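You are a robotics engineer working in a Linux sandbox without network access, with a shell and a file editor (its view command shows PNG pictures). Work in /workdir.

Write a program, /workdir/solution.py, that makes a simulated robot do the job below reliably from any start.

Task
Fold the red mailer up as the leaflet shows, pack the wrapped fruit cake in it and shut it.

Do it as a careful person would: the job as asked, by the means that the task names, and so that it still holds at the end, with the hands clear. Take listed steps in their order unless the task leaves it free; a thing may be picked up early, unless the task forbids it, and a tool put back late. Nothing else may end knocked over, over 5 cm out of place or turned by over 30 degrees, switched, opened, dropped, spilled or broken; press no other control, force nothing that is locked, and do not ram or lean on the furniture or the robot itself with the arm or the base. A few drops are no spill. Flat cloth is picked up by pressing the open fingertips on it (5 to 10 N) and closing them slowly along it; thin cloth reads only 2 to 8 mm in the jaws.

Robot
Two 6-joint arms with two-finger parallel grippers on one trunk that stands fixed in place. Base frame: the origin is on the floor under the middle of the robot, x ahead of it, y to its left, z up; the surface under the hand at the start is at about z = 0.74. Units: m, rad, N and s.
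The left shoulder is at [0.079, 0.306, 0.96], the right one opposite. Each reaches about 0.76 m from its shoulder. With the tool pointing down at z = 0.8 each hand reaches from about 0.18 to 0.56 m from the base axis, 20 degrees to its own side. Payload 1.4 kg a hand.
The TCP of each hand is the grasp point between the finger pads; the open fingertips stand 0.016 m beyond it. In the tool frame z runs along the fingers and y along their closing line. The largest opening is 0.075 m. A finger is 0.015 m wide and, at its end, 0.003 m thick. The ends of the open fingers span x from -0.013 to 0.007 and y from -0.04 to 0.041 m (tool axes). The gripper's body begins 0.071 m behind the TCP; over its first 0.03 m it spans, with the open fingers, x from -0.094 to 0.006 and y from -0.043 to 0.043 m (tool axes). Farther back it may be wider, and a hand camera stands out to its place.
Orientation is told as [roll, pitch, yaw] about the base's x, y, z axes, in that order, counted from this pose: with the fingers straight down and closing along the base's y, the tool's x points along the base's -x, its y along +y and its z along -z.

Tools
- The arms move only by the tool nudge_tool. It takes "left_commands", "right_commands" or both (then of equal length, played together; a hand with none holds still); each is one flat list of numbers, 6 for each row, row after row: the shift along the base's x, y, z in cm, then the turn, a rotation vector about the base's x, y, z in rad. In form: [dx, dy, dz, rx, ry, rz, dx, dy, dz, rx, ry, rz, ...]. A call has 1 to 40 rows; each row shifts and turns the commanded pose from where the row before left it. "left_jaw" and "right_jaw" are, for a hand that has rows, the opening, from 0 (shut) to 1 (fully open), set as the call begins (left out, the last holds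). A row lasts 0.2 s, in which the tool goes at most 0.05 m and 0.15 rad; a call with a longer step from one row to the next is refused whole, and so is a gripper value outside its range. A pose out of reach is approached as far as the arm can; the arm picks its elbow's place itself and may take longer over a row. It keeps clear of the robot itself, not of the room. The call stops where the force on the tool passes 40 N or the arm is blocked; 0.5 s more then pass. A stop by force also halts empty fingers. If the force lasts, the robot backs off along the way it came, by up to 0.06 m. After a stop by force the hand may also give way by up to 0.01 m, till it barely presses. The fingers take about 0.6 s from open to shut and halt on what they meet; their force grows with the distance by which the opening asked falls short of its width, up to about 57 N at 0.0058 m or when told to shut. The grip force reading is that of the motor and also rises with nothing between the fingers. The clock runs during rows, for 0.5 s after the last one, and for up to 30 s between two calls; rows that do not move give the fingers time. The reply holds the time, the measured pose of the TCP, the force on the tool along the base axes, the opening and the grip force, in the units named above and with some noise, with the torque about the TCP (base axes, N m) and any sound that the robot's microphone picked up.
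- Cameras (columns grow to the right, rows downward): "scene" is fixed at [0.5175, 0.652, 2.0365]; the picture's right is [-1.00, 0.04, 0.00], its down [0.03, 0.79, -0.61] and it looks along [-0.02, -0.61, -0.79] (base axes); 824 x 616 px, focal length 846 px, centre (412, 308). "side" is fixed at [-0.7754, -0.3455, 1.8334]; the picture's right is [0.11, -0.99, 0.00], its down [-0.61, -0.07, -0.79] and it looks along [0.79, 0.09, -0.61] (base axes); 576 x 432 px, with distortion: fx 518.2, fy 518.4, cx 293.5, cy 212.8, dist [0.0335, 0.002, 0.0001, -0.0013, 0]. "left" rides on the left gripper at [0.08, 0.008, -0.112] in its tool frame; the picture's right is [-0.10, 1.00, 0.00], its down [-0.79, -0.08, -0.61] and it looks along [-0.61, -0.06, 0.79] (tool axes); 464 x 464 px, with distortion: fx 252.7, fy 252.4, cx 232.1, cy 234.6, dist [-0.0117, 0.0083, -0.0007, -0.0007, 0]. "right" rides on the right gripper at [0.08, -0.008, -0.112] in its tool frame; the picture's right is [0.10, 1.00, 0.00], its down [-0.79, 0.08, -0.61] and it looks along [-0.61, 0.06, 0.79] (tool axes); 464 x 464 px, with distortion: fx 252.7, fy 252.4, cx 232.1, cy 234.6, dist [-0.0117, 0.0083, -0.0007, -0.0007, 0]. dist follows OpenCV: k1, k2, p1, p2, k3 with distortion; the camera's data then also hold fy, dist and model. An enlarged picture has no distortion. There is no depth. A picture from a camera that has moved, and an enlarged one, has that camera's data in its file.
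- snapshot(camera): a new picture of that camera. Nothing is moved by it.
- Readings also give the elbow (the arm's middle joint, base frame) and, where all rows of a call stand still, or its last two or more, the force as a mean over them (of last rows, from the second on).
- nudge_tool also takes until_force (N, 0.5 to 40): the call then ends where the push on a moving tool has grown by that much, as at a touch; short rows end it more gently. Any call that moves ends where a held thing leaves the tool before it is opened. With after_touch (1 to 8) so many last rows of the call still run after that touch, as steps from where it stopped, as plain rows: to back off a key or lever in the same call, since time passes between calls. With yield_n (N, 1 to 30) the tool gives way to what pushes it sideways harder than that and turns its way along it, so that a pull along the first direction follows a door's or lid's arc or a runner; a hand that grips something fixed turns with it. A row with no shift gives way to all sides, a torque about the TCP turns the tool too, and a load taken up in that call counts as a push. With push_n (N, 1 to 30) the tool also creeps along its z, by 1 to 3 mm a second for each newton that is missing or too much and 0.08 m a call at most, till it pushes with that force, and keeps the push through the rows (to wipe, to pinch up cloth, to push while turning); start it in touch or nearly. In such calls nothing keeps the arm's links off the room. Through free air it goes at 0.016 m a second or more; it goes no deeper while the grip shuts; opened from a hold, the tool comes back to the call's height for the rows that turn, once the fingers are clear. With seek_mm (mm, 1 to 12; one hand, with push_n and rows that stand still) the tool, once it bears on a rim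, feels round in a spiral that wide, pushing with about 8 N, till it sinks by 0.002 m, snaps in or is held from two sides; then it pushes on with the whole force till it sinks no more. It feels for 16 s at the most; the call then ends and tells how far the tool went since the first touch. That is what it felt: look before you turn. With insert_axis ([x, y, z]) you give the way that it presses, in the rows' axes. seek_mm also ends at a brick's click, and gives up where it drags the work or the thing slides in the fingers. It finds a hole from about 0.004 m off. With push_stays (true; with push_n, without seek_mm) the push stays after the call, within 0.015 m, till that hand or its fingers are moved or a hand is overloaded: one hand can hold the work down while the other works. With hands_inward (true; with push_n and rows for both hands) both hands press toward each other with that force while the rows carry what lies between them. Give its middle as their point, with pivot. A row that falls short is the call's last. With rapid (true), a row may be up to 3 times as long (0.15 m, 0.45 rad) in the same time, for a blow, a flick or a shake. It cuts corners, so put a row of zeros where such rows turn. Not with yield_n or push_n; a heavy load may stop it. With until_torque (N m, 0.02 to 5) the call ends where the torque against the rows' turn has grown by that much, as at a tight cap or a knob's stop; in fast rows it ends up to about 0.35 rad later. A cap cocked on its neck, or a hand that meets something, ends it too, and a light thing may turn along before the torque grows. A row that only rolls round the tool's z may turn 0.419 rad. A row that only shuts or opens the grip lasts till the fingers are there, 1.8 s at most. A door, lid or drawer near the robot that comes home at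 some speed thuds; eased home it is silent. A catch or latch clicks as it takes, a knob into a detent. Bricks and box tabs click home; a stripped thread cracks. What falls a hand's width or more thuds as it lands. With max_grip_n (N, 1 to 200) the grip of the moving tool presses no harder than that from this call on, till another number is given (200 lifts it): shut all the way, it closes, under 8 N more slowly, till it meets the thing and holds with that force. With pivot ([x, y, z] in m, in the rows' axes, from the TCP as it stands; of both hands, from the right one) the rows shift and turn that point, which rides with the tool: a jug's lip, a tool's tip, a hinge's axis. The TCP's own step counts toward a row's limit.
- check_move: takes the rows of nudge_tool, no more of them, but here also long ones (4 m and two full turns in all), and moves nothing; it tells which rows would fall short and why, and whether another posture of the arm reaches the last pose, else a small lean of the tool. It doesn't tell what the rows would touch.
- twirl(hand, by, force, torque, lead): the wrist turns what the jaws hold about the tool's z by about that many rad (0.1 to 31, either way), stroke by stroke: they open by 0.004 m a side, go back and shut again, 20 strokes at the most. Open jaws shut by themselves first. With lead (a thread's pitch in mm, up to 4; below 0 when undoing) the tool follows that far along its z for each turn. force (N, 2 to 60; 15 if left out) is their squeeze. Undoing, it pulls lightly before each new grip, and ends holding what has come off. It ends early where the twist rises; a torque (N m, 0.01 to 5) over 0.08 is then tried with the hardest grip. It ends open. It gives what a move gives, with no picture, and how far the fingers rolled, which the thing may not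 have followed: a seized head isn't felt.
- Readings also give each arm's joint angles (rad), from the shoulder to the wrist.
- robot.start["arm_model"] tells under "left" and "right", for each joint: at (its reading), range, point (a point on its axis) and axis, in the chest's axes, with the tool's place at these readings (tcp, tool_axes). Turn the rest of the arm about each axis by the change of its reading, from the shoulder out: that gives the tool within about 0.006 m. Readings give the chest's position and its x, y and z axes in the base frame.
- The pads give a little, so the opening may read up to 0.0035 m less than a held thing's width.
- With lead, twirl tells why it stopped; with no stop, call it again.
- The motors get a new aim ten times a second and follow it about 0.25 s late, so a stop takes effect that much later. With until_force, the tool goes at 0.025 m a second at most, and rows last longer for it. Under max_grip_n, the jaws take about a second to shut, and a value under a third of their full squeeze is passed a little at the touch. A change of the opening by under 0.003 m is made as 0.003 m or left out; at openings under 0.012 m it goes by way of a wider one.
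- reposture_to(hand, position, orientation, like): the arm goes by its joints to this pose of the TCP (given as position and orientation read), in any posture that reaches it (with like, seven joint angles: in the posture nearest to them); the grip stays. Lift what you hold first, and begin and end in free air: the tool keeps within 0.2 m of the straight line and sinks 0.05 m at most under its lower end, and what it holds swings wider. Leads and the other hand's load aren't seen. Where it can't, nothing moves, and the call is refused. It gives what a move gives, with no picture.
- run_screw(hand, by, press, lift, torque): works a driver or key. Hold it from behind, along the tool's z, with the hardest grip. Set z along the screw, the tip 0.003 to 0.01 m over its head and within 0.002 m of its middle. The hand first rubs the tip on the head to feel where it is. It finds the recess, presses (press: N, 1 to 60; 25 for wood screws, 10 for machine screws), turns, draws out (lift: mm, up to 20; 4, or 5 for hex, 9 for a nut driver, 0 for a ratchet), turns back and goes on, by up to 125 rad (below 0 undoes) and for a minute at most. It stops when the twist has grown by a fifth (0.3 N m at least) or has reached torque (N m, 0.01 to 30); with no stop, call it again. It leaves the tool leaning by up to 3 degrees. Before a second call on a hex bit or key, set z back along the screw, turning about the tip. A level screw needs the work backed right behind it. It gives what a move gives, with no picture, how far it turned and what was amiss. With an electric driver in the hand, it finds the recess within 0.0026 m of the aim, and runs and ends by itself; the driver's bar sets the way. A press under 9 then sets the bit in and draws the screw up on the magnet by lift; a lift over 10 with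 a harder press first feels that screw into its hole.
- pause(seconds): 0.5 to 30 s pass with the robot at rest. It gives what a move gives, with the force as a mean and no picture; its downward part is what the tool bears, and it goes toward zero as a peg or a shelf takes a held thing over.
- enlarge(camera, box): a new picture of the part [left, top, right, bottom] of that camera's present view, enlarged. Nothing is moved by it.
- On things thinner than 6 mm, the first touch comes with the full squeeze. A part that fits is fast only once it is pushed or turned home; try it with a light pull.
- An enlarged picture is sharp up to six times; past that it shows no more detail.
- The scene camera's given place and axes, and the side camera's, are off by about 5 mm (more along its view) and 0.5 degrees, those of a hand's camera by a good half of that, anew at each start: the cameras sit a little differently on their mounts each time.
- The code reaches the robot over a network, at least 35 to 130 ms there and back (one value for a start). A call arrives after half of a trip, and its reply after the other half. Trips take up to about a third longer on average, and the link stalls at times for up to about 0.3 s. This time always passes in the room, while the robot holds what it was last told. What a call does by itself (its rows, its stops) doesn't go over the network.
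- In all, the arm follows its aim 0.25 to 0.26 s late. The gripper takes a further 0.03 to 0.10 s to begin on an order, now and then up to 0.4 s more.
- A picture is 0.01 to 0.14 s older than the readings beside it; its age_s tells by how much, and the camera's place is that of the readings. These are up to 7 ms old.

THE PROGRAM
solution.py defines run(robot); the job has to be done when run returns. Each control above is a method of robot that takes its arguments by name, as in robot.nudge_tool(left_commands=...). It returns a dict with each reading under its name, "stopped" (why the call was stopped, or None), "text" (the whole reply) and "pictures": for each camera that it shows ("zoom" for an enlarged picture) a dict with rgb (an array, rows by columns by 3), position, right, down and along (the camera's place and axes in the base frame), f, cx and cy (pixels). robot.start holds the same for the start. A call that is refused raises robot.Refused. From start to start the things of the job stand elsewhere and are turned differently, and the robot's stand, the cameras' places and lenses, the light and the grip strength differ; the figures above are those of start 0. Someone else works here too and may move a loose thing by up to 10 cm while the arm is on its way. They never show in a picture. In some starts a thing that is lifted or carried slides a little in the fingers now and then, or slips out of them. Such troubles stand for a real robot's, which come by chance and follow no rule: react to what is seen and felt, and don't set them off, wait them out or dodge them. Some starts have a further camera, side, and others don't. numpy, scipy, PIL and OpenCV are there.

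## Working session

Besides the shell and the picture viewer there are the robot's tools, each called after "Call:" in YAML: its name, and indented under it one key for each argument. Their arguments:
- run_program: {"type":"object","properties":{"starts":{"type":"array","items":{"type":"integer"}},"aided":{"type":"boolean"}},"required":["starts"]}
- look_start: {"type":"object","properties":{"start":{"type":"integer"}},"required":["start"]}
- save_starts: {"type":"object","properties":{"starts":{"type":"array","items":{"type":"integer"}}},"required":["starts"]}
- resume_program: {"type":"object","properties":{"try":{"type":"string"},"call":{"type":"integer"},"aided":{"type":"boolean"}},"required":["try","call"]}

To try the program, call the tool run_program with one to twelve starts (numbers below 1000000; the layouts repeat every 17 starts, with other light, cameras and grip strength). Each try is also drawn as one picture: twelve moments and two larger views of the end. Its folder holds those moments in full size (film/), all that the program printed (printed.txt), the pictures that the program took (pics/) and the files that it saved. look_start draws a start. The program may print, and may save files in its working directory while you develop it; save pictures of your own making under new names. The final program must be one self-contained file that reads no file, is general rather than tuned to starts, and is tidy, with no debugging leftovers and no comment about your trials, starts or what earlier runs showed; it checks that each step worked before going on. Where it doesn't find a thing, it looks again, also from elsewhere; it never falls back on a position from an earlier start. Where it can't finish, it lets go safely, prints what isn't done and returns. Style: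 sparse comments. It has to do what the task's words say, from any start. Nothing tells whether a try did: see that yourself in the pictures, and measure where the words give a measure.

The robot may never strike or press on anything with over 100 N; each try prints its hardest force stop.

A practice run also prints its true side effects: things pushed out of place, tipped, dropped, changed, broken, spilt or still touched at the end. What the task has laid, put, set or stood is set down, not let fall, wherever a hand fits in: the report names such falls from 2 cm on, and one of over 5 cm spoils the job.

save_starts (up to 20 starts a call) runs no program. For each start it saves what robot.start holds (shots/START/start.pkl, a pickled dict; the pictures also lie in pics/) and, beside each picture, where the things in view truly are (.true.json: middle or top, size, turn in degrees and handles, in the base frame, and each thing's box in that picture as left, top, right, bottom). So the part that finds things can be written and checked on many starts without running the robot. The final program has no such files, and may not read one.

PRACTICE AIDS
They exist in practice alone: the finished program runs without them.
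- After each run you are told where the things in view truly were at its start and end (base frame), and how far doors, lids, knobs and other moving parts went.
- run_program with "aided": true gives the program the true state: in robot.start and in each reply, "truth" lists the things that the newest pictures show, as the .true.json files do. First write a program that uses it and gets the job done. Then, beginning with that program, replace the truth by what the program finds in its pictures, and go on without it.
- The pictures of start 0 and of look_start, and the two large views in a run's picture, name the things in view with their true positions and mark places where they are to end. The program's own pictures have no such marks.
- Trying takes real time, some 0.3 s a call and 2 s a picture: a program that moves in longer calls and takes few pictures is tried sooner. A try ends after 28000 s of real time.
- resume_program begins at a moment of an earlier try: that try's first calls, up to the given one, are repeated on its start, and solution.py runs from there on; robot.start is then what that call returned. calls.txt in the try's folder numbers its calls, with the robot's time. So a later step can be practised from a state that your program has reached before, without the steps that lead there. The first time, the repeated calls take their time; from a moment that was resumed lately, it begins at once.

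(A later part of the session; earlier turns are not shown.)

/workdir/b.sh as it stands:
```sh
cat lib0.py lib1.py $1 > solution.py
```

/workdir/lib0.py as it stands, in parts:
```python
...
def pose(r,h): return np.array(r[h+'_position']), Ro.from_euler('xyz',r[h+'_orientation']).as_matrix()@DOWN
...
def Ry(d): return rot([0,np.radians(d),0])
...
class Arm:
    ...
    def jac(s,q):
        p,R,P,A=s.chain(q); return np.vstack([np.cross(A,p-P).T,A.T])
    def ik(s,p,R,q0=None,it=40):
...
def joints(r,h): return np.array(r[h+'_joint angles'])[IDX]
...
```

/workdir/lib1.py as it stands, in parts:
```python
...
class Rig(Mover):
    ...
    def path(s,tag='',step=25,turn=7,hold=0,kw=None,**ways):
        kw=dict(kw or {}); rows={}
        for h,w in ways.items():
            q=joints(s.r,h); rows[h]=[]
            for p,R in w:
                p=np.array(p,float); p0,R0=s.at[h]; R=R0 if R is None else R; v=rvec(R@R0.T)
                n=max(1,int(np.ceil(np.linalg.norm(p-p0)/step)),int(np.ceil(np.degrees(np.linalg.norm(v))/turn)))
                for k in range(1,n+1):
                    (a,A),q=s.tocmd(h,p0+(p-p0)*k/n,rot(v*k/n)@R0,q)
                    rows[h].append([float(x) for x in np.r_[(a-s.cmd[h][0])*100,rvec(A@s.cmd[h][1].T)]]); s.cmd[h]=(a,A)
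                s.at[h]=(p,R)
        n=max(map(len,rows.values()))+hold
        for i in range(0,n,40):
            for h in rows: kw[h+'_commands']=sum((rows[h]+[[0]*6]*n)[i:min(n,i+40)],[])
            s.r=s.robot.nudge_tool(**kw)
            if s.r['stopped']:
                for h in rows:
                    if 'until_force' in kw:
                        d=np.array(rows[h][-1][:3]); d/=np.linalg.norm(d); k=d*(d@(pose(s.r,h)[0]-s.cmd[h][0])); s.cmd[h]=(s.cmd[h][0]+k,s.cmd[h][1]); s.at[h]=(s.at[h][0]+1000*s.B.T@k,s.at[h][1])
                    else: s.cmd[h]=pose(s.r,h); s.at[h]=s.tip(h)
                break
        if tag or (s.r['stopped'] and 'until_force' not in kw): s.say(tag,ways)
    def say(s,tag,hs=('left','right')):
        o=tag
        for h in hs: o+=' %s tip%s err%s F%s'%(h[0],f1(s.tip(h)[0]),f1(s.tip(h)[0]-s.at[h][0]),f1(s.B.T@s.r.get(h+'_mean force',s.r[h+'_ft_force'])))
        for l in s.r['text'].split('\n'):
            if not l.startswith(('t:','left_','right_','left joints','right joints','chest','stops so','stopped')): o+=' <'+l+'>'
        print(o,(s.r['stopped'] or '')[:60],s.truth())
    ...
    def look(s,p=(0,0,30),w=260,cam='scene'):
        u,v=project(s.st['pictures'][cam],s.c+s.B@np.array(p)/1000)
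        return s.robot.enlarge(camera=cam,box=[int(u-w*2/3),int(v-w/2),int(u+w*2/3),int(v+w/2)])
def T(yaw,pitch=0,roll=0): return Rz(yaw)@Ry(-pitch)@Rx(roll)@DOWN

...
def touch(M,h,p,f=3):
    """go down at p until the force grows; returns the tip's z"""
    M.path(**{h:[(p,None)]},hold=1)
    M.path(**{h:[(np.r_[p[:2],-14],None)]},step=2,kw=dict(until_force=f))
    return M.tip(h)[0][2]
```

Call:
run_program:
  starts: [2]
  aided: true

```text
start 2: the program ran to its end; ended at 54 s after 31 calls; force stops 0; side effects: none; picture: runs/009_start2/film.png
truly, at the start (base frame, m): red mailer middle [0.37, -0.065, 0.741], turned -117.0 degrees; wrapped fruit cake middle [0.632, 0.167, 0.759], turned 20.0 degrees; red mailer inside top [0.374, -0.066, 0.743], turned -117.0 degrees; red mailer left front ear middle [0.35, 0.095, 0.741], turned to -0.0 degrees (shut 90.0, open 0.0); red mailer right outer wall middle [0.306, -0.189, 0.741], turned to 0.0 degrees (shut 90.0, open 0.0); red mailer right front ear middle [0.228, -0.14, 0.741], turned to -0.0 degrees (shut 90.0, open 0.0); red mailer right wall top middle [0.29, -0.22, 0.741], turned to 0.0 degrees (shut 90.0, open 0.0); red mailer front wall middle [0.288, -0.022, 0.741], turned to 0.0 degrees (shut 90.0, open 0.0); red mailer right inner wall middle [0.275, -0.25, 0.741], turned to 0.0 degrees (shut 90.0, open 0.0); red mailer right back ear middle [0.391, -0.224, 0.741], turned to 0.0 degrees (shut 90.0, open 0.0); red mailer left outer wall middle [0.435, 0.06, 0.741], turned to 0.0 degrees (shut 90.0, open 0.0); red mailer left wall top middle [0.451, 0.091, 0.741], turned to 0.0 degrees (shut 90.0, open 0.0); red mailer back wall middle [0.453, -0.107, 0.741], turned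 to -0.0 degrees (shut 90.0, open 0.0); red mailer left inner wall middle [0.466, 0.121, 0.741], turned to 0.0 degrees (shut 90.0, open 0.0); red mailer right lid wing middle [0.48, -0.256, 0.741], turned to 0.0 degrees (shut 90.0, open 0.0); red mailer lid middle [0.534, -0.149, 0.741], turned to -0.0 degrees (shut 90.0, open 0.0)
truly, at the end (base frame, m): red mailer middle [0.392, -0.071, 0.742], turned -119.0 degrees; wrapped fruit cake middle [0.632, 0.167, 0.759], turned 20.0 degrees; red mailer inside top [0.395, -0.073, 0.743], turned -119.0 degrees; red mailer front wall middle [0.311, -0.026, 0.742], turned to -0.0 degrees (shut 90.0, open 0.0); red mailer back wall middle [0.473, -0.117, 0.741], turned to 0.0 degrees (shut 90.0, open 0.0); red mailer left front ear middle [0.376, 0.089, 0.742], turned to 0.0 degrees (shut 90.0, open 0.0); red mailer left outer wall middle [0.46, 0.051, 0.742], turned to 0.0 degrees (shut 90.0, open 0.0); red mailer left back ear middle [0.536, -0.001, 0.742], turned to 0.0 degrees (shut 90.0, open 0.0); red mailer right outer wall middle [0.323, -0.193, 0.742], turned to 0.0 degrees (shut 90.0, open 0.0); red mailer left wall top middle [0.477, 0.081, 0.742], turned to -0.0 degrees (shut 90.0, open 0.0); red mailer right front ear middle [0.247, -0.142, 0.742], turned to 0.0 degrees (shut 90.0, open 0.0); red mailer right back ear middle [0.407, -0.232, 0.742], turned to 0.0 degrees (shut 90.0, open 0.0); red mailer lid middle [0.553, -0.162, 0.742], turned to 0.0 degrees (shut 90.0, open 0.0); red mailer right wall top middle [0.306, -0.224, 0.742], turned to 0.0 degrees (shut 90.0, open 0.0); red mailer left inner wall middle [0.494, 0.111, 0.742], turned to -0.0 degrees (shut 90.0, open 0.0); red mailer left lid wing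 middle [0.612, -0.057, 0.742], turned to 0.0 degrees (shut 90.0, open 0.0)
truly, parts that move: red mailer left front ear turns from 90 (shut) to 0 (open) degrees: -0 at the start, -0 to -0 on the way, 0 at the end; red mailer right outer wall turns from 90 (shut) to 0 (open) degrees: 0 at the start, 0 to 0 on the way, 0 at the end; red mailer right front ear turns from 90 (shut) to 0 (open) degrees: -0 at the start, -0 to -0 on the way, 0 at the end; red mailer right wall top turns from 90 (shut) to 0 (open) degrees: 0 at the start, 0 to 0 on the way, 0 at the end; red mailer front wall turns from 90 (shut) to 0 (open) degrees: 0 at the start, 0 to 3.6 on the way, -0 at the end; red mailer right inner wall turns from 90 (shut) to 0 (open) degrees: 0 at the start, 0 to 0 on the way, 0 at the end; red mailer right back ear turns from 90 (shut) to 0 (open) degrees: 0 at the start, 0 to 0 on the way, 0 at the end; red mailer left outer wall turns from 90 (shut) to 0 (open) degrees: 0 at the start, 0 to 0 on the way, 0 at the end
hold r tip[38.1 25.2 2.7] err[-1.9 0.2 4.0] F[0.3 -4.3 10.7]  box[0 1 1] -27.0/0 
--- closed0
in l tip[-125.1 33.0 1.2] err[-23.1 3.0 0.1] F[-5.6 -0.5 3.1] r tip[27.1 30.5 4.7] err[7.1 5.5 6.0] F[2.5 0.0 2.6]  box[-1  4  1] -28.0/0 
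up l tip[-124.0 33.3 1.4] err[-22.0 3.3 -1.2] F[-3.1 -0.8 1.6]  box[0 4 2] -28.0/0 
up l tip[-123.5 33.2 2.9] err[-21.5 3.2 -1.7] F[-2.4 -0.2 -1.2]  box[1 4 2] -28.0/0 fW=1 
up l tip[-122.8 32.7 6.2] err[-20.8 2.7 -2.4] F[-3.5 0.1 -1.5]  box[1 4 2] -28.0/0 fW=3 
--- closed-12
in l tip[-122.1 32.1 0.2] err[-20.1 2.1 -0.9] F[-7.1 -1.8 7.9] r tip[22.6 29.3 5.0] err[2.6 4.3 6.3] F[1.2 0.5 0.7]  box[2 4 1] -28.0/0 
up l tip[-121.8 32.0 0.5] err[-19.8 2.0 -2.1] F[-6.1 -0.9 4.2]  box[2 4 1] -28.0/0 
up l tip[-120.7 32.1 1.1] err[-18.7 2.1 -3.5] F[-2.1 -1.0 -0.3]  box[3 5 1] -28.0/0 
up l tip[-118.8 32.4 4.4] err[-16.8 2.4 -4.3] F[-2.1 0.3 -1.4]  box[5 5 2] -29.0/0 fW=2 
--- open
in l tip[-67.0 31.2 6.9] err[-5.5 1.2 -1.2] F[-2.0 0.6 0.7] r tip[16.9 24.8 6.2] err[-3.1 -0.2 7.5] F[0.8 0.5 -0.2]  box[19  5  2] -29.0/0 
up l tip[-65.9 31.1 7.5] err[-4.4 1.1 -2.1] F[-0.5 0.1 -0.3]  box[19  4  2] -29.0/0 
up l tip[-63.8 30.1 9.3] err[-2.3 0.1 -2.3] F[0.3 -0.0 -0.6]  box[21  4  2] -29.0/0 
up l tip[-62.5 30.1 14.1] err[-1.0 0.1 -1.4] F[0.8 -0.7 -0.5]  box[22  5  2] -29.0/0
```

```bash
cd /workdir; python3 - <<'E'
s=open('/workdir/lib1.py').read()
s=s.replace("        if tag or (","        LOG.append((dict(s.cmd),{k:v for k,v in s.r.items() if k!='pictures'},hold)); pickle.dump(LOG,open('log.pkl','wb'))\n        if tag or (")
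s="LOG=[]\n"+s
open('/workdir/lib1.py','w').write(s)
E
cat > e2.py <<'E'
def run(robot):
    M=Rig(robot,[0.37,-0.065],-27)
    M.path(right=[((45,20,60),T(90,10))],left=[((-135,30,160),T(-90,0))],kw=dict(left_jaw=0,right_jaw=0))
    zr=touch(M,'right',(45,20,14))
    M.path('hold',right=[((45,20,zr-7),None)],step=1,hold=2)
    R=Ry(-10)@T(-90,0)
    M.path(left=[((-133,30,30),R)])
    z=touch(M,'left',(-133,30,16))
    M.path('in',left=[((-95,30,z+1),None)],right=[((25,20,zr-7),None)],step=3,hold=2)
    def arc(a,r=63,d=3): a=np.radians(a); return np.array([-61.5-r*np.cos(a)-d*np.sin(a),30,1.5+r*np.sin(a)-d*np.cos(a)])
    for a in (10,20,30,45,60):
        M.path('up%d'%a,left=[(arc(a,63,2)+[28,0,0],None)],step=3,hold=2)
    M.look((-80,30,30),160)
    M.path('back',left=[((-135,30,45),None)],right=[((45,20,zr-7),None)],hold=5)
    M.path('hold',right=[((45,-75,zr+30),T(90,30))]); zr=touch(M,'right',(35,-75,14)); M.path('hold',right=[((35,-75,zr-7),None)],step=1,hold=2)
    M.path(left=[((-135,60,15),T(-90,0))])
    for x,z in ((-75,35),(-55,45),(-35,45),(-15,35)):
        M.path('x%d'%x,left=[((-90,60,25),None),((x,60,z),None)],step=8,hold=3)
        M.path('back',left=[((-125,60,20),None)],hold=5)
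    M.look((-80,30,30),200)
    M.path('wait',left=[((-125,60,20),None)],hold=39)
E
sh b.sh e2.py
```

```text
(no output)
```

Call:
run_program:
  starts: [2]
  aided: true

```text
start 2: the program ran to its end; ended at 90 s after 32 calls; force stops 0; side effects: none; picture: runs/010_start2/film.png
truly, at the start (base frame, m): red mailer middle [0.37, -0.065, 0.741], turned -117.0 degrees; wrapped fruit cake middle [0.632, 0.167, 0.759], turned 20.0 degrees; red mailer inside top [0.374, -0.066, 0.743], turned -117.0 degrees; red mailer left front ear middle [0.35, 0.095, 0.741], turned to -0.0 degrees (shut 90.0, open 0.0); red mailer right outer wall middle [0.306, -0.189, 0.741], turned to 0.0 degrees (shut 90.0, open 0.0); red mailer right front ear middle [0.228, -0.14, 0.741], turned to -0.0 degrees (shut 90.0, open 0.0); red mailer right wall top middle [0.29, -0.22, 0.741], turned to 0.0 degrees (shut 90.0, open 0.0); red mailer front wall middle [0.288, -0.022, 0.741], turned to 0.0 degrees (shut 90.0, open 0.0); red mailer right inner wall middle [0.275, -0.25, 0.741], turned to 0.0 degrees (shut 90.0, open 0.0); red mailer right back ear middle [0.391, -0.224, 0.741], turned to 0.0 degrees (shut 90.0, open 0.0); red mailer left outer wall middle [0.435, 0.06, 0.741], turned to 0.0 degrees (shut 90.0, open 0.0); red mailer left wall top middle [0.451, 0.091, 0.741], turned to 0.0 degrees (shut 90.0, open 0.0); red mailer back wall middle [0.453, -0.107, 0.741], turned to -0.0 degrees (shut 90.0, open 0.0); red mailer left inner wall middle [0.466, 0.121, 0.741], turned to 0.0 degrees (shut 90.0, open 0.0); red mailer right lid wing middle [0.48, -0.256, 0.741], turned to 0.0 degrees (shut 90.0, open 0.0); red mailer lid middle [0.534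, -0.149, 0.741], turned to -0.0 degrees (shut 90.0, open 0.0)
truly, at the end (base frame, m): red mailer middle [0.37, -0.065, 0.741], turned -117.0 degrees; wrapped fruit cake middle [0.632, 0.167, 0.759], turned 20.0 degrees; red mailer inside top [0.374, -0.066, 0.743], turned -117.0 degrees; red mailer left front ear middle [0.35, 0.095, 0.741], turned to -0.0 degrees (shut 90.0, open 0.0); red mailer right outer wall middle [0.306, -0.189, 0.741], turned to 0.0 degrees (shut 90.0, open 0.0); red mailer right wall top middle [0.29, -0.22, 0.741], turned to 0.0 degrees (shut 90.0, open 0.0); red mailer right back ear middle [0.391, -0.224, 0.741], turned to 0.0 degrees (shut 90.0, open 0.0); red mailer right inner wall middle [0.275, -0.25, 0.741], turned to 0.0 degrees (shut 90.0, open 0.0); red mailer right front ear middle [0.228, -0.14, 0.741], turned to -0.0 degrees (shut 90.0, open 0.0); red mailer front wall middle [0.288, -0.022, 0.741], turned to 0.0 degrees (shut 90.0, open 0.0); red mailer left outer wall middle [0.435, 0.06, 0.741], turned to 0.0 degrees (shut 90.0, open 0.0); red mailer back wall middle [0.453, -0.107, 0.741], turned to -0.0 degrees (shut 90.0, open 0.0); red mailer left wall top middle [0.451, 0.091, 0.741], turned to 0.0 degrees (shut 90.0, open 0.0); red mailer left inner wall middle [0.466, 0.121, 0.741], turned to 0.0 degrees (shut 90.0, open 0.0); red mailer right lid wing middle [0.48, -0.256, 0.741], turned to 0.0 degrees (shut 90.0, open 0.0); red mailer lid middle [0.534, -0.149, 0.741], turned to -0.0 degrees (shut 90.0, open 0.0)
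truly, parts that move: red mailer left front ear turns from 90 (shut) to 0 (open) degrees: -0 at the start, -0 to -0 on the way, -0 at the end; red mailer right outer wall turns from 90 (shut) to 0 (open) degrees: 0 at the start, 0 to 0 on the way, 0 at the end; red mailer right front ear turns from 90 (shut) to 0 (open) degrees: -0 at the start, -0 to -0 on the way, -0 at the end; red mailer right wall top turns from 90 (shut) to 0 (open) degrees: 0 at the start, 0 to 0 on the way, 0 at the end; red mailer front wall turns from 90 (shut) to 0 (open) degrees: 0 at the start, 0 to 0 on the way, 0 at the end; red mailer right inner wall turns from 90 (shut) to 0 (open) degrees: 0 at the start, 0 to 0 on the way, 0 at the end; red mailer right back ear turns from 90 (shut) to 0 (open) degrees: 0 at the start, 0 to 0 on the way, 0 at the end; red mailer left outer wall turns from 90 (shut) to 0 (open) degrees: 0 at the start, 0 to 0 on the way, 0 at the end
hold r tip[25.7 -13.8 84.8] err[-19.3 -33.8 52.4] F[0.0 -0.3 -0.4]  box[0 0 1] -27.0/0 
in l tip[-106.0 94.8 64.8] err[-11.0 64.8 31.3] F[-0.8 -0.3 -0.3] r tip[4.7 -13.0 86.3] err[-20.3 -33.0 54.0] F[0.4 0.5 -0.1] <left hand out of reach, approached as far as the arm can: row 20 (row 20: the arm would meet the other arm; short by 0.004 m and 0.0 rad)>  box[0 0 1] -27.0/0 
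up10 l tip[-106.2 95.2 58.2] err[-10.4 65.2 47.7] F[-0.7 -0.0 0.4] <left hand out of reach, approached as far as the arm can: row 4 (row 4: the arm would meet the other arm; short by 0.003 m and 0.0 rad)>  box[0 0 1] -27.0/0 
up20 l tip[-105.4 95.5 61.5] err[-12.0 65.5 40.4] F[0.7 -0.1 -0.1]  box[0 0 1] -27.0/0 
up30 l tip[-105.4 95.5 61.5] err[-16.3 65.5 30.3] F[0.4 -0.2 -0.4]  box[0 0 1] -27.0/0 
up45 l tip[-105.3 95.5 61.5] err[-25.9 65.5 16.9] F[0.4 -0.4 -1.4] <left hand out of reach, approached as far as the arm can: row 1 (row 1: the arm would meet the other arm; short by 0.003 m and 0.0 rad)>  box[0 0 1] -27.0/0 
up60 l tip[-105.3 95.5 61.5] err[-38.5 65.5 6.5] F[1.0 -0.5 -1.1] <left hand out of reach, approached as far as the arm can: row 2 (row 2: the arm would meet the other arm; short by 0.003 m and 0.0 rad)>  box[0 0 1] -27.0/0 
back l tip[-173.6 93.4 53.1] err[-38.6 63.4 8.1] F[0.9 -0.2 -0.2] r tip[26.1 -13.4 87.3] err[-18.9 -33.4 54.9] F[-0.6 -0.9 -0.1]  box[0 0 1] -27.0/0 
hold r tip[23.7 -109.3 122.7] err[-21.3 -34.3 53.4] F[0.9 1.3 0.8]  box[0 0 1] -27.0/0 
hold r tip[15.5 -109.1 87.4] err[-19.5 -34.1 54.4] F[0.9 0.7 -0.5]  box[0 0 1] -27.0/0 
x-75 l tip[-113.3 125.5 43.7] err[-38.3 65.5 8.7] F[-1.0 0.0 0.1]  box[0 0 1] -27.0/0 
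back l tip[-165.4 125.3 28.3] err[-40.4 65.3 8.3] F[0.9 0.1 -0.8]  box[0 0 1] -27.0/0 
x-55 l tip[-93.2 124.8 53.6] err[-38.2 64.8 8.6] F[-1.1 0.2 0.2]  box[0 0 1] -27.0/0 
back l tip[-164.2 125.2 28.2] err[-39.2 65.2 8.2] F[1.0 -0.0 -0.6]  box[0 0 1] -27.0/0 
x-35 l tip[-73.1 124.7 52.7] err[-38.1 64.7 7.7] F[-1.6 0.2 0.3]  box[0 0 1] -27.0/0 
back l tip[-165.4 125.3 28.2] err[-40.4 65.3 8.2] F[0.8 -0.1 -0.8]  box[0 0 1] -27.0/0 
x-15 l tip[-52.9 125.2 44.5] err[-37.9 65.2 9.5] F[-1.6 -0.0 0.4]  box[0 0 1] -27.0/0 
back l tip[-163.4 125.5 26.9] err[-38.4 65.5 6.9] F[0.8 0.3 -0.5]  box[0 0 1] -27.0/0 
wait l tip[-163.5 125.4 27.0] err[-38.5 65.4 7.0] F[0.6 0.0 -0.4]  box[0 0 1] -27.0/0
```

```bash
cd /workdir; head -8 $(ls -d runs/* | tail -1)/printed.txt
```

```text
hold r tip[25.7 -13.8 84.8] err[-19.3 -33.8 52.4] F[0.0 -0.3 -0.4]  box[0 0 1] -27.0/0 
in l tip[-106.0 94.8 64.8] err[-11.0 64.8 31.3] F[-0.8 -0.3 -0.3] r tip[4.7 -13.0 86.3] err[-20.3 -33.0 54.0] F[0.4 0.5 -0.1] <left hand out of reach, approached as far as the arm can: row 20 (row 20: the arm would meet the other arm; short by 0.004 m and 0.0 rad)>  box[0 0 1] -27.0/0 
up10 l tip[-106.2 95.2 58.2] err[-10.4 65.2 47.7] F[-0.7 -0.0 0.4] <left hand out of reach, approached as far as the arm can: row 4 (row 4: the arm would meet the other arm; short by 0.003 m and 0.0 rad)>  box[0 0 1] -27.0/0 
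up20 l tip[-105.4 95.5 61.5] err[-12.0 65.5 40.4] F[0.7 -0.1 -0.1]  box[0 0 1] -27.0/0 
up30 l tip[-105.4 95.5 61.5] err[-16.3 65.5 30.3] F[0.4 -0.2 -0.4]  box[0 0 1] -27.0/0 
up45 l tip[-105.3 95.5 61.5] err[-25.9 65.5 16.9] F[0.4 -0.4 -1.4] <left hand out of reach, approached as far as the arm can: row 1 (row 1: the arm would meet the other arm; short by 0.003 m and 0.0 rad)>  box[0 0 1] -27.0/0 
up60 l tip[-105.3 95.5 61.5] err[-38.5 65.5 6.5] F[1.0 -0.5 -1.1] <left hand out of reach, approached as far as the arm can: row 2 (row 2: the arm would meet the other arm; short by 0.003 m and 0.0 rad)>  box[0 0 1] -27.0/0 
back l tip[-173.6 93.4 53.1] err[-38.6 63.4 8.1] F[0.9 -0.2 -0.2] r tip[26.1 -13.4 87.3] err[-18.9 -33.4 54.9] F[-0.6 -0.9 -0.1]  box[0 0 1] -27.0/0 
```

```bash
cd /workdir; python3 - <<'E'
s=open('/workdir/lib1.py').read()
s=s.replace("            if s.r['stopped']:\n","""            if 'out of reach' in s.r['text']: s.say('CLAMP',ways); raise SystemExit
            if s.r['stopped']:
""").replace("raise SystemExit","raise RuntimeError('clamp')")
open('/workdir/lib1.py','w').write(s)
s=open('/workdir/e2.py').read()
s=s.replace("((45,20,60),T(90,10))","((45,0,60),Ry(18)@T(90,30))").replace("45,20,","45,0,").replace("25,20,","30,0,").replace("zr-7","zr-9").replace("((35,-75,zr-9)","((35,-75,zr-5)")
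open('/workdir/e2.py','w').write(s)
E
sh b.sh e2.py
```

```text
(no output)
```

Call:
run_program:
  starts: [2]
  aided: true

```text
start 2: the program ran to its end; ended at 72 s after 30 calls; force stops 0; side effects: cake box is still touched; picture: runs/011_start2/film.png
truly, at the start (base frame, m): red mailer middle [0.37, -0.065, 0.741], turned -117.0 degrees; wrapped fruit cake middle [0.632, 0.167, 0.759], turned 20.0 degrees; red mailer inside top [0.374, -0.066, 0.743], turned -117.0 degrees; red mailer left front ear middle [0.35, 0.095, 0.741], turned to -0.0 degrees (shut 90.0, open 0.0); red mailer right outer wall middle [0.306, -0.189, 0.741], turned to 0.0 degrees (shut 90.0, open 0.0); red mailer right front ear middle [0.228, -0.14, 0.741], turned to -0.0 degrees (shut 90.0, open 0.0); red mailer right wall top middle [0.29, -0.22, 0.741], turned to 0.0 degrees (shut 90.0, open 0.0); red mailer front wall middle [0.288, -0.022, 0.741], turned to 0.0 degrees (shut 90.0, open 0.0); red mailer right inner wall middle [0.275, -0.25, 0.741], turned to 0.0 degrees (shut 90.0, open 0.0); red mailer right back ear middle [0.391, -0.224, 0.741], turned to 0.0 degrees (shut 90.0, open 0.0); red mailer left outer wall middle [0.435, 0.06, 0.741], turned to 0.0 degrees (shut 90.0, open 0.0); red mailer left wall top middle [0.451, 0.091, 0.741], turned to 0.0 degrees (shut 90.0, open 0.0); red mailer back wall middle [0.453, -0.107, 0.741], turned to -0.0 degrees (shut 90.0, open 0.0); red mailer left inner wall middle [0.466, 0.121, 0.741], turned to 0.0 degrees (shut 90.0, open 0.0); red mailer right lid wing middle [0.48, -0.256, 0.741], turned to 0.0 degrees (shut 90.0, open 0.0); red mailer lid middle [0.534, -0.149, 0.741], turned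 to -0.0 degrees (shut 90.0, open 0.0)
truly, at the end (base frame, m): red mailer middle [0.373, -0.06, 0.741], turned -119.0 degrees; wrapped fruit cake middle [0.632, 0.167, 0.759], turned 20.0 degrees; red mailer inside top [0.377, -0.062, 0.743], turned -119.0 degrees; red mailer right outer wall middle [0.306, -0.182, 0.742], turned to 0.1 degrees (shut 90.0, open 0.0); red mailer front wall middle [0.292, -0.015, 0.742], turned to 0.0 degrees (shut 90.0, open 0.0); red mailer right back ear middle [0.39, -0.22, 0.742], turned to 0.0 degrees (shut 90.0, open 0.0); red mailer left front ear middle [0.357, 0.101, 0.742], turned to -0.0 degrees (shut 90.0, open 0.0); red mailer right wall top middle [0.289, -0.213, 0.742], turned to -0.0 degrees (shut 90.0, open 0.0); red mailer back wall middle [0.455, -0.105, 0.741], turned to 0.0 degrees (shut 90.0, open 0.0); red mailer right inner wall middle [0.272, -0.243, 0.742], turned to -0.0 degrees (shut 90.0, open 0.0); red mailer right front ear middle [0.229, -0.131, 0.742], turned to 0.0 degrees (shut 90.0, open 0.0); red mailer right lid wing middle [0.477, -0.255, 0.742], turned to 0.0 degrees (shut 90.0, open 0.0); red mailer left outer wall middle [0.441, 0.063, 0.742], turned to 0.1 degrees (shut 90.0, open 0.0); red mailer lid middle [0.535, -0.149, 0.742], turned to -0.0 degrees (shut 90.0, open 0.0); red mailer left wall top middle [0.458, 0.093, 0.742], turned to -0.0 degrees (shut 90.0, open 0.0); red mailer left inner wall middle [0.475, 0.123, 0.742], turned to -0.0 degrees (shut 90.0, open 0.0)
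truly, parts that move: red mailer left front ear turns from 90 (shut) to 0 (open) degrees: -0 at the start, -0 to -0 on the way, -0 at the end; red mailer right outer wall turns from 90 (shut) to 0 (open) degrees: 0 at the start, 0 to 0.4 on the way, 0.1 at the end; red mailer right front ear turns from 90 (shut) to 0 (open) degrees: -0 at the start, -0 to -0 on the way, 0 at the end; red mailer right wall top turns from 90 (shut) to 0 (open) degrees: 0 at the start, 0 to 0 on the way, -0 at the end; red mailer front wall turns from 90 (shut) to 0 (open) degrees: 0 at the start, 0 to 7.7 on the way, 0 at the end; red mailer right inner wall turns from 90 (shut) to 0 (open) degrees: 0 at the start, 0 to 0 on the way, -0 at the end; red mailer right back ear turns from 90 (shut) to 0 (open) degrees: 0 at the start, 0 to 0 on the way, 0 at the end; red mailer left outer wall turns from 90 (shut) to 0 (open) degrees: 0 at the start, 0 to 0.4 on the way, 0.1 at the end
hold r tip[42.9 -0.0 2.1] err[-2.1 -0.0 6.5] F[1.2 -5.2 15.3]  box[0 1 1] -27.0/0 
in l tip[-126.2 31.5 -0.1] err[-31.2 1.5 -2.0] F[-9.9 -3.2 12.7] r tip[38.1 3.5 4.0] err[8.1 3.5 8.5] F[4.5 -1.6 5.8]  box[-2  2  1] -27.0/0 
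up10 l tip[-123.2 34.3 4.4] err[-27.3 4.3 -6.1] F[-4.1 0.1 -1.4]  box[0 4 2] -28.0/0 fW=2 
up20 l tip[-121.7 35.0 14.4] err[-28.3 5.0 -6.7] F[-4.8 0.5 -1.8]  box[1 5 4] -29.0/2 fW=5 bW=2 
up30 l tip[-119.4 36.7 24.0] err[-30.3 6.7 -7.3] F[-6.1 0.4 -2.6]  box[2 5 6] -29.0/4 fW=7 bW=4 
up45 l tip[-81.7 26.5 42.3] err[-2.3 -3.5 -2.3] F[-0.6 0.3 -0.1]  box[0 6 1] -29.0/0 
up60 l tip[-68.3 26.9 54.0] err[-1.5 -3.1 -1.0] F[-1.2 0.5 0.1]  box[0 6 1] -29.0/0 
back l tip[-136.2 28.6 42.1] err[-1.2 -1.4 -2.9] F[0.9 -0.5 -0.5] r tip[40.5 1.1 4.6] err[-4.5 1.1 9.0] F[-1.3 -0.2 0.8]  box[0 6 1] -29.0/0 
hold r tip[42.4 -75.6 40.3] err[-2.6 -0.6 5.8] F[1.1 1.1 -0.6]  box[0 6 2] -29.0/0 
hold r tip[31.6 -74.5 4.3] err[-3.4 0.5 3.1] F[-1.0 -4.8 17.1]  box[0 6 1] -29.0/0 
x-75 l tip[-75.5 58.8 32.2] err[-0.5 -1.2 -2.8] F[-1.4 0.5 0.1]  box[0 6 1] -29.0/0 
back l tip[-126.2 60.1 16.8] err[-1.2 0.1 -3.2] F[1.1 -0.5 -0.6]  box[0 6 1] -29.0/0 
x-55 l tip[-56.8 58.5 42.8] err[-1.8 -1.5 -2.2] F[-1.1 0.4 0.3]  box[0 6 1] -29.0/0 
back l tip[-128.0 60.1 17.2] err[-3.0 0.1 -2.8] F[0.8 -0.3 -0.7]  box[0 6 1] -29.0/0 
x-35 l tip[-36.3 58.7 42.3] err[-1.3 -1.3 -2.7] F[-1.6 0.3 0.1]  box[0 6 1] -29.0/0 
back l tip[-126.3 60.1 17.7] err[-1.3 0.1 -2.3] F[1.0 -0.3 -0.6]  box[0 6 1] -29.0/0 
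x-15 l tip[-23.0 60.2 32.7] err[-8.0 0.2 -2.3] F[-4.5 1.0 1.5]  box[0 6 1] -29.0/0 
back l tip[-126.3 59.4 17.4] err[-1.3 -0.6 -2.6] F[0.9 -0.6 -0.4]  box[0 6 1] -29.0/0 
wait l tip[-126.5 59.5 17.6] err[-1.5 -0.5 -2.4] F[0.6 -0.4 -0.2]  box[0 6 1] -29.0/0
```

```bash
cd /workdir; cat > stiff.py <<'E'
from lib0 import *
import sys
np.set_printoptions(precision=2,suppress=True,linewidth=200)
L=pickle.load(open(sys.argv[1]+'/log.pkl','rb')); s=pickle.load(open('shots/2/start.pkl','rb'))
for h in ('left','right'):
    A=Arm(s,h); D=[];Tq=[]
    for cmd,r,hold in L:
        if not hold or r['stopped']: continue
        q=joints(r,h); qc,_=A.ik(*cmd[h],q); qm,_=A.ik(*pose(r,h),q); J=A.jac(q)
        tau=-J.T@np.r_[r.get(h+'_mean force',r[h+'_ft_force']),r[h+'_torque']]
        D.append(qc-qm);Tq.append(tau)
    D=np.array(D);Tq=np.array(Tq)
    k=(D*Tq).sum(0)/(D*D).sum(0); print(h,'k',k,'res',(Tq-D*k).std(0),'tau rms',np.sqrt((Tq**2).mean(0)))
    print(np.c_[np.degrees(D),Tq][:9])
E
python3 stiff.py runs/011_start2
```

```text
left k [ 74.88  59.32 102.93  14.87  13.86   7.05] res [0.42 0.79 0.55 0.29 0.07 0.05] tau rms [0.62 0.88 0.92 0.63 0.28 0.12]
[[-0.14  0.16 -0.09 -0.1   0.11 -0.45  0.    0.05  0.31  0.26 -0.02  0.07]
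 [-0.12  0.09 -0.1  -0.06  0.13 -0.43 -0.05  0.06  0.   -0.03  0.03  0.  ]
 [-0.12  0.41 -0.35 -0.04  0.15 -0.36  0.11  0.   -0.02 -0.03 -0.08  0.03]
 [-0.79  0.33 -0.34 -5.7   3.08 -2.27 -2.58  2.92 -0.5  -1.71  0.88 -0.36]
 [-0.43 -0.19 -0.75 -4.18  2.47 -1.69 -0.61 -1.27 -1.78 -0.91  0.5  -0.17]
 [-0.53 -0.23 -0.93 -4.18  2.17 -1.67 -0.57 -1.48 -2.12 -1.06  0.46 -0.21]
 [-0.43 -0.55 -0.55 -5.16  2.17 -1.83 -0.8  -1.9  -2.68 -1.33  0.58 -0.25]
 [-0.38 -0.11 -0.32  0.57  0.43 -0.66  0.03 -0.13 -0.26 -0.14  0.03 -0.05]
 [-0.33 -0.02 -0.16  0.32  0.3  -0.59 -0.   -0.13 -0.42 -0.28  0.03 -0.07]]
right k [107.3  173.44  -5.05  13.13   7.04  13.98] res [0.62 2.34 0.75 0.17 0.16 0.06] tau rms [1.09 3.61 1.56 0.3  0.24 0.11]
[[ 0.04  0.37 -0.43  0.13 -0.16 -0.04  0.3   0.65  0.48  0.13 -0.   -0.02]
 [ 0.25  0.81 -0.03 -0.99  1.09 -0.25  1.45  5.13  1.86 -0.45  0.47 -0.16]
 [ 0.26  0.83 -0.08 -0.92  1.11 -0.35  1.66  5.06  2.02 -0.32  0.42 -0.2 ]
 [ 0.62  1.13  0.1   0.53  0.25  0.16  1.92  2.54  1.91  0.55 -0.32  0.1 ]
 [ 0.58  1.15  0.17  0.66  0.3   0.33  1.61  2.34  1.97  0.69 -0.29  0.11]
 [ 0.55  1.29  0.04  0.89  0.23  0.18  1.99  3.46  2.18  0.48 -0.22  0.11]
 [ 0.56  1.34  0.17  0.72  0.25  0.29  1.98  3.8   2.43  0.55 -0.14  0.08]
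 [ 0.39  1.26 -0.06  0.43  0.48  0.19  0.55  1.05  0.66  0.15 -0.1   0.03]
 [ 0.4   1.22 -0.06  0.42  0.56  0.17  0.48  1.24  0.79  0.18 -0.01  0.01]]
```

```bash
cd /workdir; cat > e3.py <<'E'
def run(robot):
    M=Rig(robot,[0.37,-0.065],-27)
    R=T(90,20)
    M.path('free',right=[((0,0,60),R)],left=[((-100,200,200),T(-30,0))],kw=dict(left_jaw=0,right_jaw=0),hold=2)
    M.path('free',right=[((0,0,12),R)],hold=2)
    M.path('press',right=[((0,0,0),R)],step=1,hold=2)
    for i in range(2): M.path('zero',right=[((0,0,0),R)],hold=8)
    M.r=robot.pause(seconds=5); M.say('pause',['right'])
    M.path('lat',right=[((-12,0,0),R)],step=3,hold=2)
    M.path('zero',right=[((-12,0,0),R)],hold=8)
    M.path('lat',right=[((0,0,0),R)],step=3,hold=2)
    M.path('zero',right=[((0,0,0),R)],hold=8)
    M.path('free',right=[((0,0,12),R)],hold=2)
    M.path('free',right=[((0,0,40),R)],hold=2)
    M.path('free',right=[((0,0,12),R)],hold=2)
    z=touch(M,'right',(0,0,12)); M.say('touch',['right'])
    M.path('free',right=[((0,0,40),R)],hold=2)
    M.path('free',right=[((0,0,12),R)],hold=2)
    M.path('push',right=[((0,0,6),R)],hold=10,kw=dict(push_n=12,push_stays=True))
    M.r=robot.pause(seconds=3); M.say('pause',['right'])
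    M.path('free',right=[((0,0,40),R)],hold=2)
    M.path('free',right=[((0,0,12),R)],hold=2)
E
sh b.sh e3.py
```

```text
(no output)
```

Call:
run_program:
  starts: [2]
  aided: true

```text
start 2: the program ran to its end; ended at 46 s after 21 calls; force stops 0; side effects: none; picture: runs/012_start2/film.png
truly, at the start (base frame, m): red mailer middle [0.37, -0.065, 0.741], turned -117.0 degrees; wrapped fruit cake middle [0.632, 0.167, 0.759], turned 20.0 degrees; red mailer inside top [0.374, -0.066, 0.743], turned -117.0 degrees; red mailer left front ear middle [0.35, 0.095, 0.741], turned to -0.0 degrees (shut 90.0, open 0.0); red mailer right outer wall middle [0.306, -0.189, 0.741], turned to 0.0 degrees (shut 90.0, open 0.0); red mailer right front ear middle [0.228, -0.14, 0.741], turned to -0.0 degrees (shut 90.0, open 0.0); red mailer right wall top middle [0.29, -0.22, 0.741], turned to 0.0 degrees (shut 90.0, open 0.0); red mailer front wall middle [0.288, -0.022, 0.741], turned to 0.0 degrees (shut 90.0, open 0.0); red mailer right inner wall middle [0.275, -0.25, 0.741], turned to 0.0 degrees (shut 90.0, open 0.0); red mailer right back ear middle [0.391, -0.224, 0.741], turned to 0.0 degrees (shut 90.0, open 0.0); red mailer left outer wall middle [0.435, 0.06, 0.741], turned to 0.0 degrees (shut 90.0, open 0.0); red mailer left wall top middle [0.451, 0.091, 0.741], turned to 0.0 degrees (shut 90.0, open 0.0); red mailer back wall middle [0.453, -0.107, 0.741], turned to -0.0 degrees (shut 90.0, open 0.0); red mailer left inner wall middle [0.466, 0.121, 0.741], turned to 0.0 degrees (shut 90.0, open 0.0); red mailer right lid wing middle [0.48, -0.256, 0.741], turned to 0.0 degrees (shut 90.0, open 0.0); red mailer lid middle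 [0.534, -0.149, 0.741], turned to -0.0 degrees (shut 90.0, open 0.0)
truly, at the end (base frame, m): red mailer middle [0.371, -0.064, 0.741], turned -117.0 degrees; wrapped fruit cake middle [0.632, 0.167, 0.759], turned 20.0 degrees; red mailer inside top [0.374, -0.066, 0.743], turned -117.0 degrees; red mailer front wall middle [0.288, -0.022, 0.742], turned to 0.0 degrees (shut 90.0, open 0.0); red mailer back wall middle [0.453, -0.107, 0.742], turned to 0.0 degrees (shut 90.0, open 0.0); red mailer right outer wall middle [0.306, -0.189, 0.742], turned to 0.0 degrees (shut 90.0, open 0.0); red mailer left outer wall middle [0.435, 0.06, 0.742], turned to 0.0 degrees (shut 90.0, open 0.0); red mailer right front ear middle [0.228, -0.14, 0.742], turned to 0.0 degrees (shut 90.0, open 0.0); red mailer right back ear middle [0.391, -0.224, 0.742], turned to 0.0 degrees (shut 90.0, open 0.0); red mailer left front ear middle [0.35, 0.095, 0.742], turned to 0.0 degrees (shut 90.0, open 0.0); red mailer left back ear middle [0.513, 0.011, 0.742], turned to 0.0 degrees (shut 90.0, open 0.0); red mailer right wall top middle [0.29, -0.22, 0.742], turned to -0.0 degrees (shut 90.0, open 0.0); red mailer left wall top middle [0.451, 0.091, 0.742], turned to -0.0 degrees (shut 90.0, open 0.0); red mailer lid middle [0.535, -0.149, 0.742], turned to -0.0 degrees (shut 90.0, open 0.0); red mailer right inner wall middle [0.275, -0.25, 0.742], turned to -0.0 degrees (shut 90.0, open 0.0); red mailer left inner wall middle [0.466, 0.122, 0.742], turned to -0.0 degrees (shut 90.0, open 0.0)
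truly, parts that move: red mailer left front ear turns from 90 (shut) to 0 (open) degrees: -0 at the start, -0 to -0 on the way, 0 at the end; red mailer right outer wall turns from 90 (shut) to 0 (open) degrees: 0 at the start, 0 to 0 on the way, 0 at the end; red mailer right front ear turns from 90 (shut) to 0 (open) degrees: -0 at the start, -0 to -0 on the way, 0 at the end; red mailer right wall top turns from 90 (shut) to 0 (open) degrees: 0 at the start, 0 to 0 on the way, -0 at the end; red mailer front wall turns from 90 (shut) to 0 (open) degrees: 0 at the start, 0 to 0 on the way, 0 at the end; red mailer right inner wall turns from 90 (shut) to 0 (open) degrees: 0 at the start, 0 to 0 on the way, -0 at the end; red mailer right back ear turns from 90 (shut) to 0 (open) degrees: 0 at the start, 0 to 0 on the way, 0 at the end; red mailer left outer wall turns from 90 (shut) to 0 (open) degrees: 0 at the start, 0 to 0 on the way, 0 at the end
free r tip[-0.1 -0.2 61.3] err[-0.1 -0.2 1.3] F[-0.3 -0.3 0.6] l tip[-100.5 199.4 200.9] err[-0.5 -0.6 0.9] F[-0.1 -0.3 0.3]  box[0 0 1] -27.0/0 
free r tip[-0.5 -1.2 12.5] err[-0.5 -1.2 0.5] F[-0.3 -0.3 0.6]  box[0 0 1] -27.0/0 
press r tip[-0.0 -1.2 3.5] err[-0.0 -1.2 3.5] F[-0.8 -2.6 9.4]  box[0 0 1] -27.0/0 
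zero r tip[-0.1 -1.1 3.5] err[-0.1 -1.1 3.5] F[-1.1 -2.4 9.6]  box[0 1 1] -27.0/0 
zero r tip[-0.1 -1.1 3.5] err[-0.1 -1.1 3.5] F[-1.3 -2.6 9.9]  box[0 1 1] -27.0/0 
pause r tip[-0.1 -1.1 3.5] err[-0.1 -1.1 3.5] F[-1.1 -2.5 9.8]  box[0 1 1] -27.0/0 
lat r tip[-2.6 -0.0 3.7] err[9.4 -0.0 3.7] F[3.0 -1.3 9.4]  box[0 1 1] -27.0/0 
zero r tip[-2.6 0.0 3.7] err[9.4 0.0 3.7] F[2.9 -1.7 9.0]  box[0 1 1] -27.0/0 
lat r tip[0.0 -1.2 3.0] err[0.0 -1.2 3.0] F[-1.9 -3.8 12.9]  box[0 1 1] -27.0/0 
zero r tip[0.0 -1.2 3.0] err[0.0 -1.2 3.0] F[-1.5 -3.6 12.6]  box[0 1 1] -27.0/0 
free r tip[-0.2 -0.7 10.4] err[-0.2 -0.7 -1.6] F[0.0 0.2 -0.7]  box[0 1 1] -27.0/0 
free r tip[-0.3 -0.1 39.1] err[-0.3 -0.1 -0.9] F[-0.0 0.3 -0.9]  box[0 1 1] -27.0/0 
free r tip[-0.2 0.4 12.9] err[-0.2 0.4 0.9] F[0.0 0.2 0.4]  box[0 1 1] -27.0/0 
touch r tip[0.3 -0.7 4.4] err[0.3 -0.5 0.3] F[0.4 -0.4 2.4] stopped in row 6 (right hand): the force on the tool changed box[0 1 1] -27.0/0 
free r tip[0.4 -1.2 37.7] err[0.4 -1.2 -2.3] F[-0.3 -0.0 -0.7]  box[0 1 1] -27.0/0 
free r tip[0.5 -1.2 11.9] err[0.5 -1.2 -0.1] F[-0.3 -0.4 0.4]  box[0 1 1] -27.0/0 
push r tip[-0.1 -0.4 2.9] err[-0.1 -0.4 -3.1] F[-0.6 -2.3 14.0]  box[0 1 1] -27.0/0 
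pause r tip[-0.1 -0.4 2.9] err[-0.1 -0.4 -3.1] F[-0.6 -1.9 13.8]  box[0 1 1] -27.0/0 
free r tip[0.3 0.2 32.5] err[0.3 0.2 -7.5] F[-0.3 -0.1 -0.6]  box[0 1 1] -27.0/0 
free r tip[0.9 1.4 5.3] err[0.9 1.4 -6.7] F[-0.4 -0.3 0.5]  box[0 1 1] -27.0/0
```

```bash
cd /workdir; sed -i 's/for cmd,r,hold in L:/for cmd,r,hold in L[:int(sys.argv[2])]:/; s/\[:9\])/[:12]) if h==sys.argv[3] else 0/' stiff.py; python3 stiff.py runs/012_start2 12 right
```

```text
left k [ -7.9    8.24   1.46 -12.11   4.2    0.45] res [0.07 0.07 0.05 0.05 0.04 0.02] tau rms [0.07 0.08 0.05 0.06 0.04 0.02]
right k [114.71 271.15  23.08  27.15  12.14   8.24] res [0.32 1.03 0.66 0.17 0.09 0.04] tau rms [0.52 2.51 1.02 0.29 0.23 0.08]
[[-0.09  0.37 -0.25  0.15 -0.28 -0.42 -0.05  0.13 -0.04 -0.1   0.03 -0.04]
 [-0.06  0.43 -0.64  0.46 -0.25 -0.34 -0.09  0.11 -0.06 -0.1   0.04 -0.01]
 [-0.    0.7  -0.14 -0.58 -0.2  -0.18  0.12  2.84  0.9  -0.29  0.01 -0.04]
 [-0.01  0.69 -0.13 -0.59 -0.2  -0.19  0.    2.92  0.96 -0.26  0.08 -0.06]
 [-0.01  0.69 -0.13 -0.59 -0.2  -0.19  0.01  2.95  0.88 -0.34  0.04 -0.09]
 [ 0.15  0.49  0.11  0.27 -2.17  0.75  1.26  3.39  2.08  0.41 -0.55  0.14]
 [ 0.15  0.48  0.11  0.26 -2.16  0.76  1.29  3.17  1.85  0.32 -0.57  0.16]
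 [-0.17  0.53  0.05 -0.71 -0.65 -0.53 -0.05  3.8   1.   -0.52  0.08 -0.06]
 [-0.12  0.51  0.1  -0.79 -0.53 -0.48  0.06  3.79  1.11 -0.43  0.08 -0.07]
 [-0.1  -0.08 -0.37  0.56 -0.35 -0.41 -0.05 -0.23 -0.08  0.01  0.    0.03]
 [-0.22 -0.03 -0.2   0.33 -0.48 -0.41 -0.02 -0.27 -0.09  0.05 -0.01 -0.03]
 [-0.21  0.2  -0.09  0.08 -0.39 -0.3  -0.02  0.15  0.14  0.03 -0.01 -0.01]]
```

```bash
cd /workdir; cat > e2.py <<'E'
def run(robot):
    M=Rig(robot,[0.37,-0.065],-27)
    M.path(right=[((25,-70,60),T(90,30))],left=[((-135,55,160),T(-90,0))],kw=dict(left_jaw=0,right_jaw=0))
    R=Ry(-10)@T(-90,0)
    M.path(left=[((-133,55,30),R)])
    z=touch(M,'left',(-133,55,16))
    M.path('hold',right=[((0,-70,14),None)])
    M.path('hold',right=[((0,-70,-2),None)],step=1,hold=2)
    M.path('in',left=[((-97,55,z+1),None)],step=3,hold=2)
    def arc(a,r=63,d=3): a=np.radians(a); return np.array([-61.5-r*np.cos(a)-d*np.sin(a),55,1.5+r*np.sin(a)-d*np.cos(a)])
    for a in (10,20,30,45,60):
        M.path('up%d'%a,left=[(arc(a,63,2)+[28,0,2],None)],step=3,hold=2)
    M.look((-80,30,30),160)
    M.path('back',left=[((-135,55,45),None)],hold=5)
    M.path(right=[((0,-70,20),None),((35,-85,14),None)]); M.path('hold',right=[((35,-85,-2),None)],step=1,hold=2)
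    M.path(left=[((-135,70,15),T(-90,0))])
    for x,z in ((-65,45),(-45,45),(-25,45),(-5,35)):
        M.path('x%d'%x,left=[((-90,70,30),None),((x,70,z),None)],step=8,hold=3)
        M.path('back',left=[((-125,70,20),None)],hold=5)
    M.look((-80,30,30),200)
    M.path('wait',left=[((-125,70,20),None)],hold=39)
E
sh b.sh e2.py
```

```text
(no output)
```

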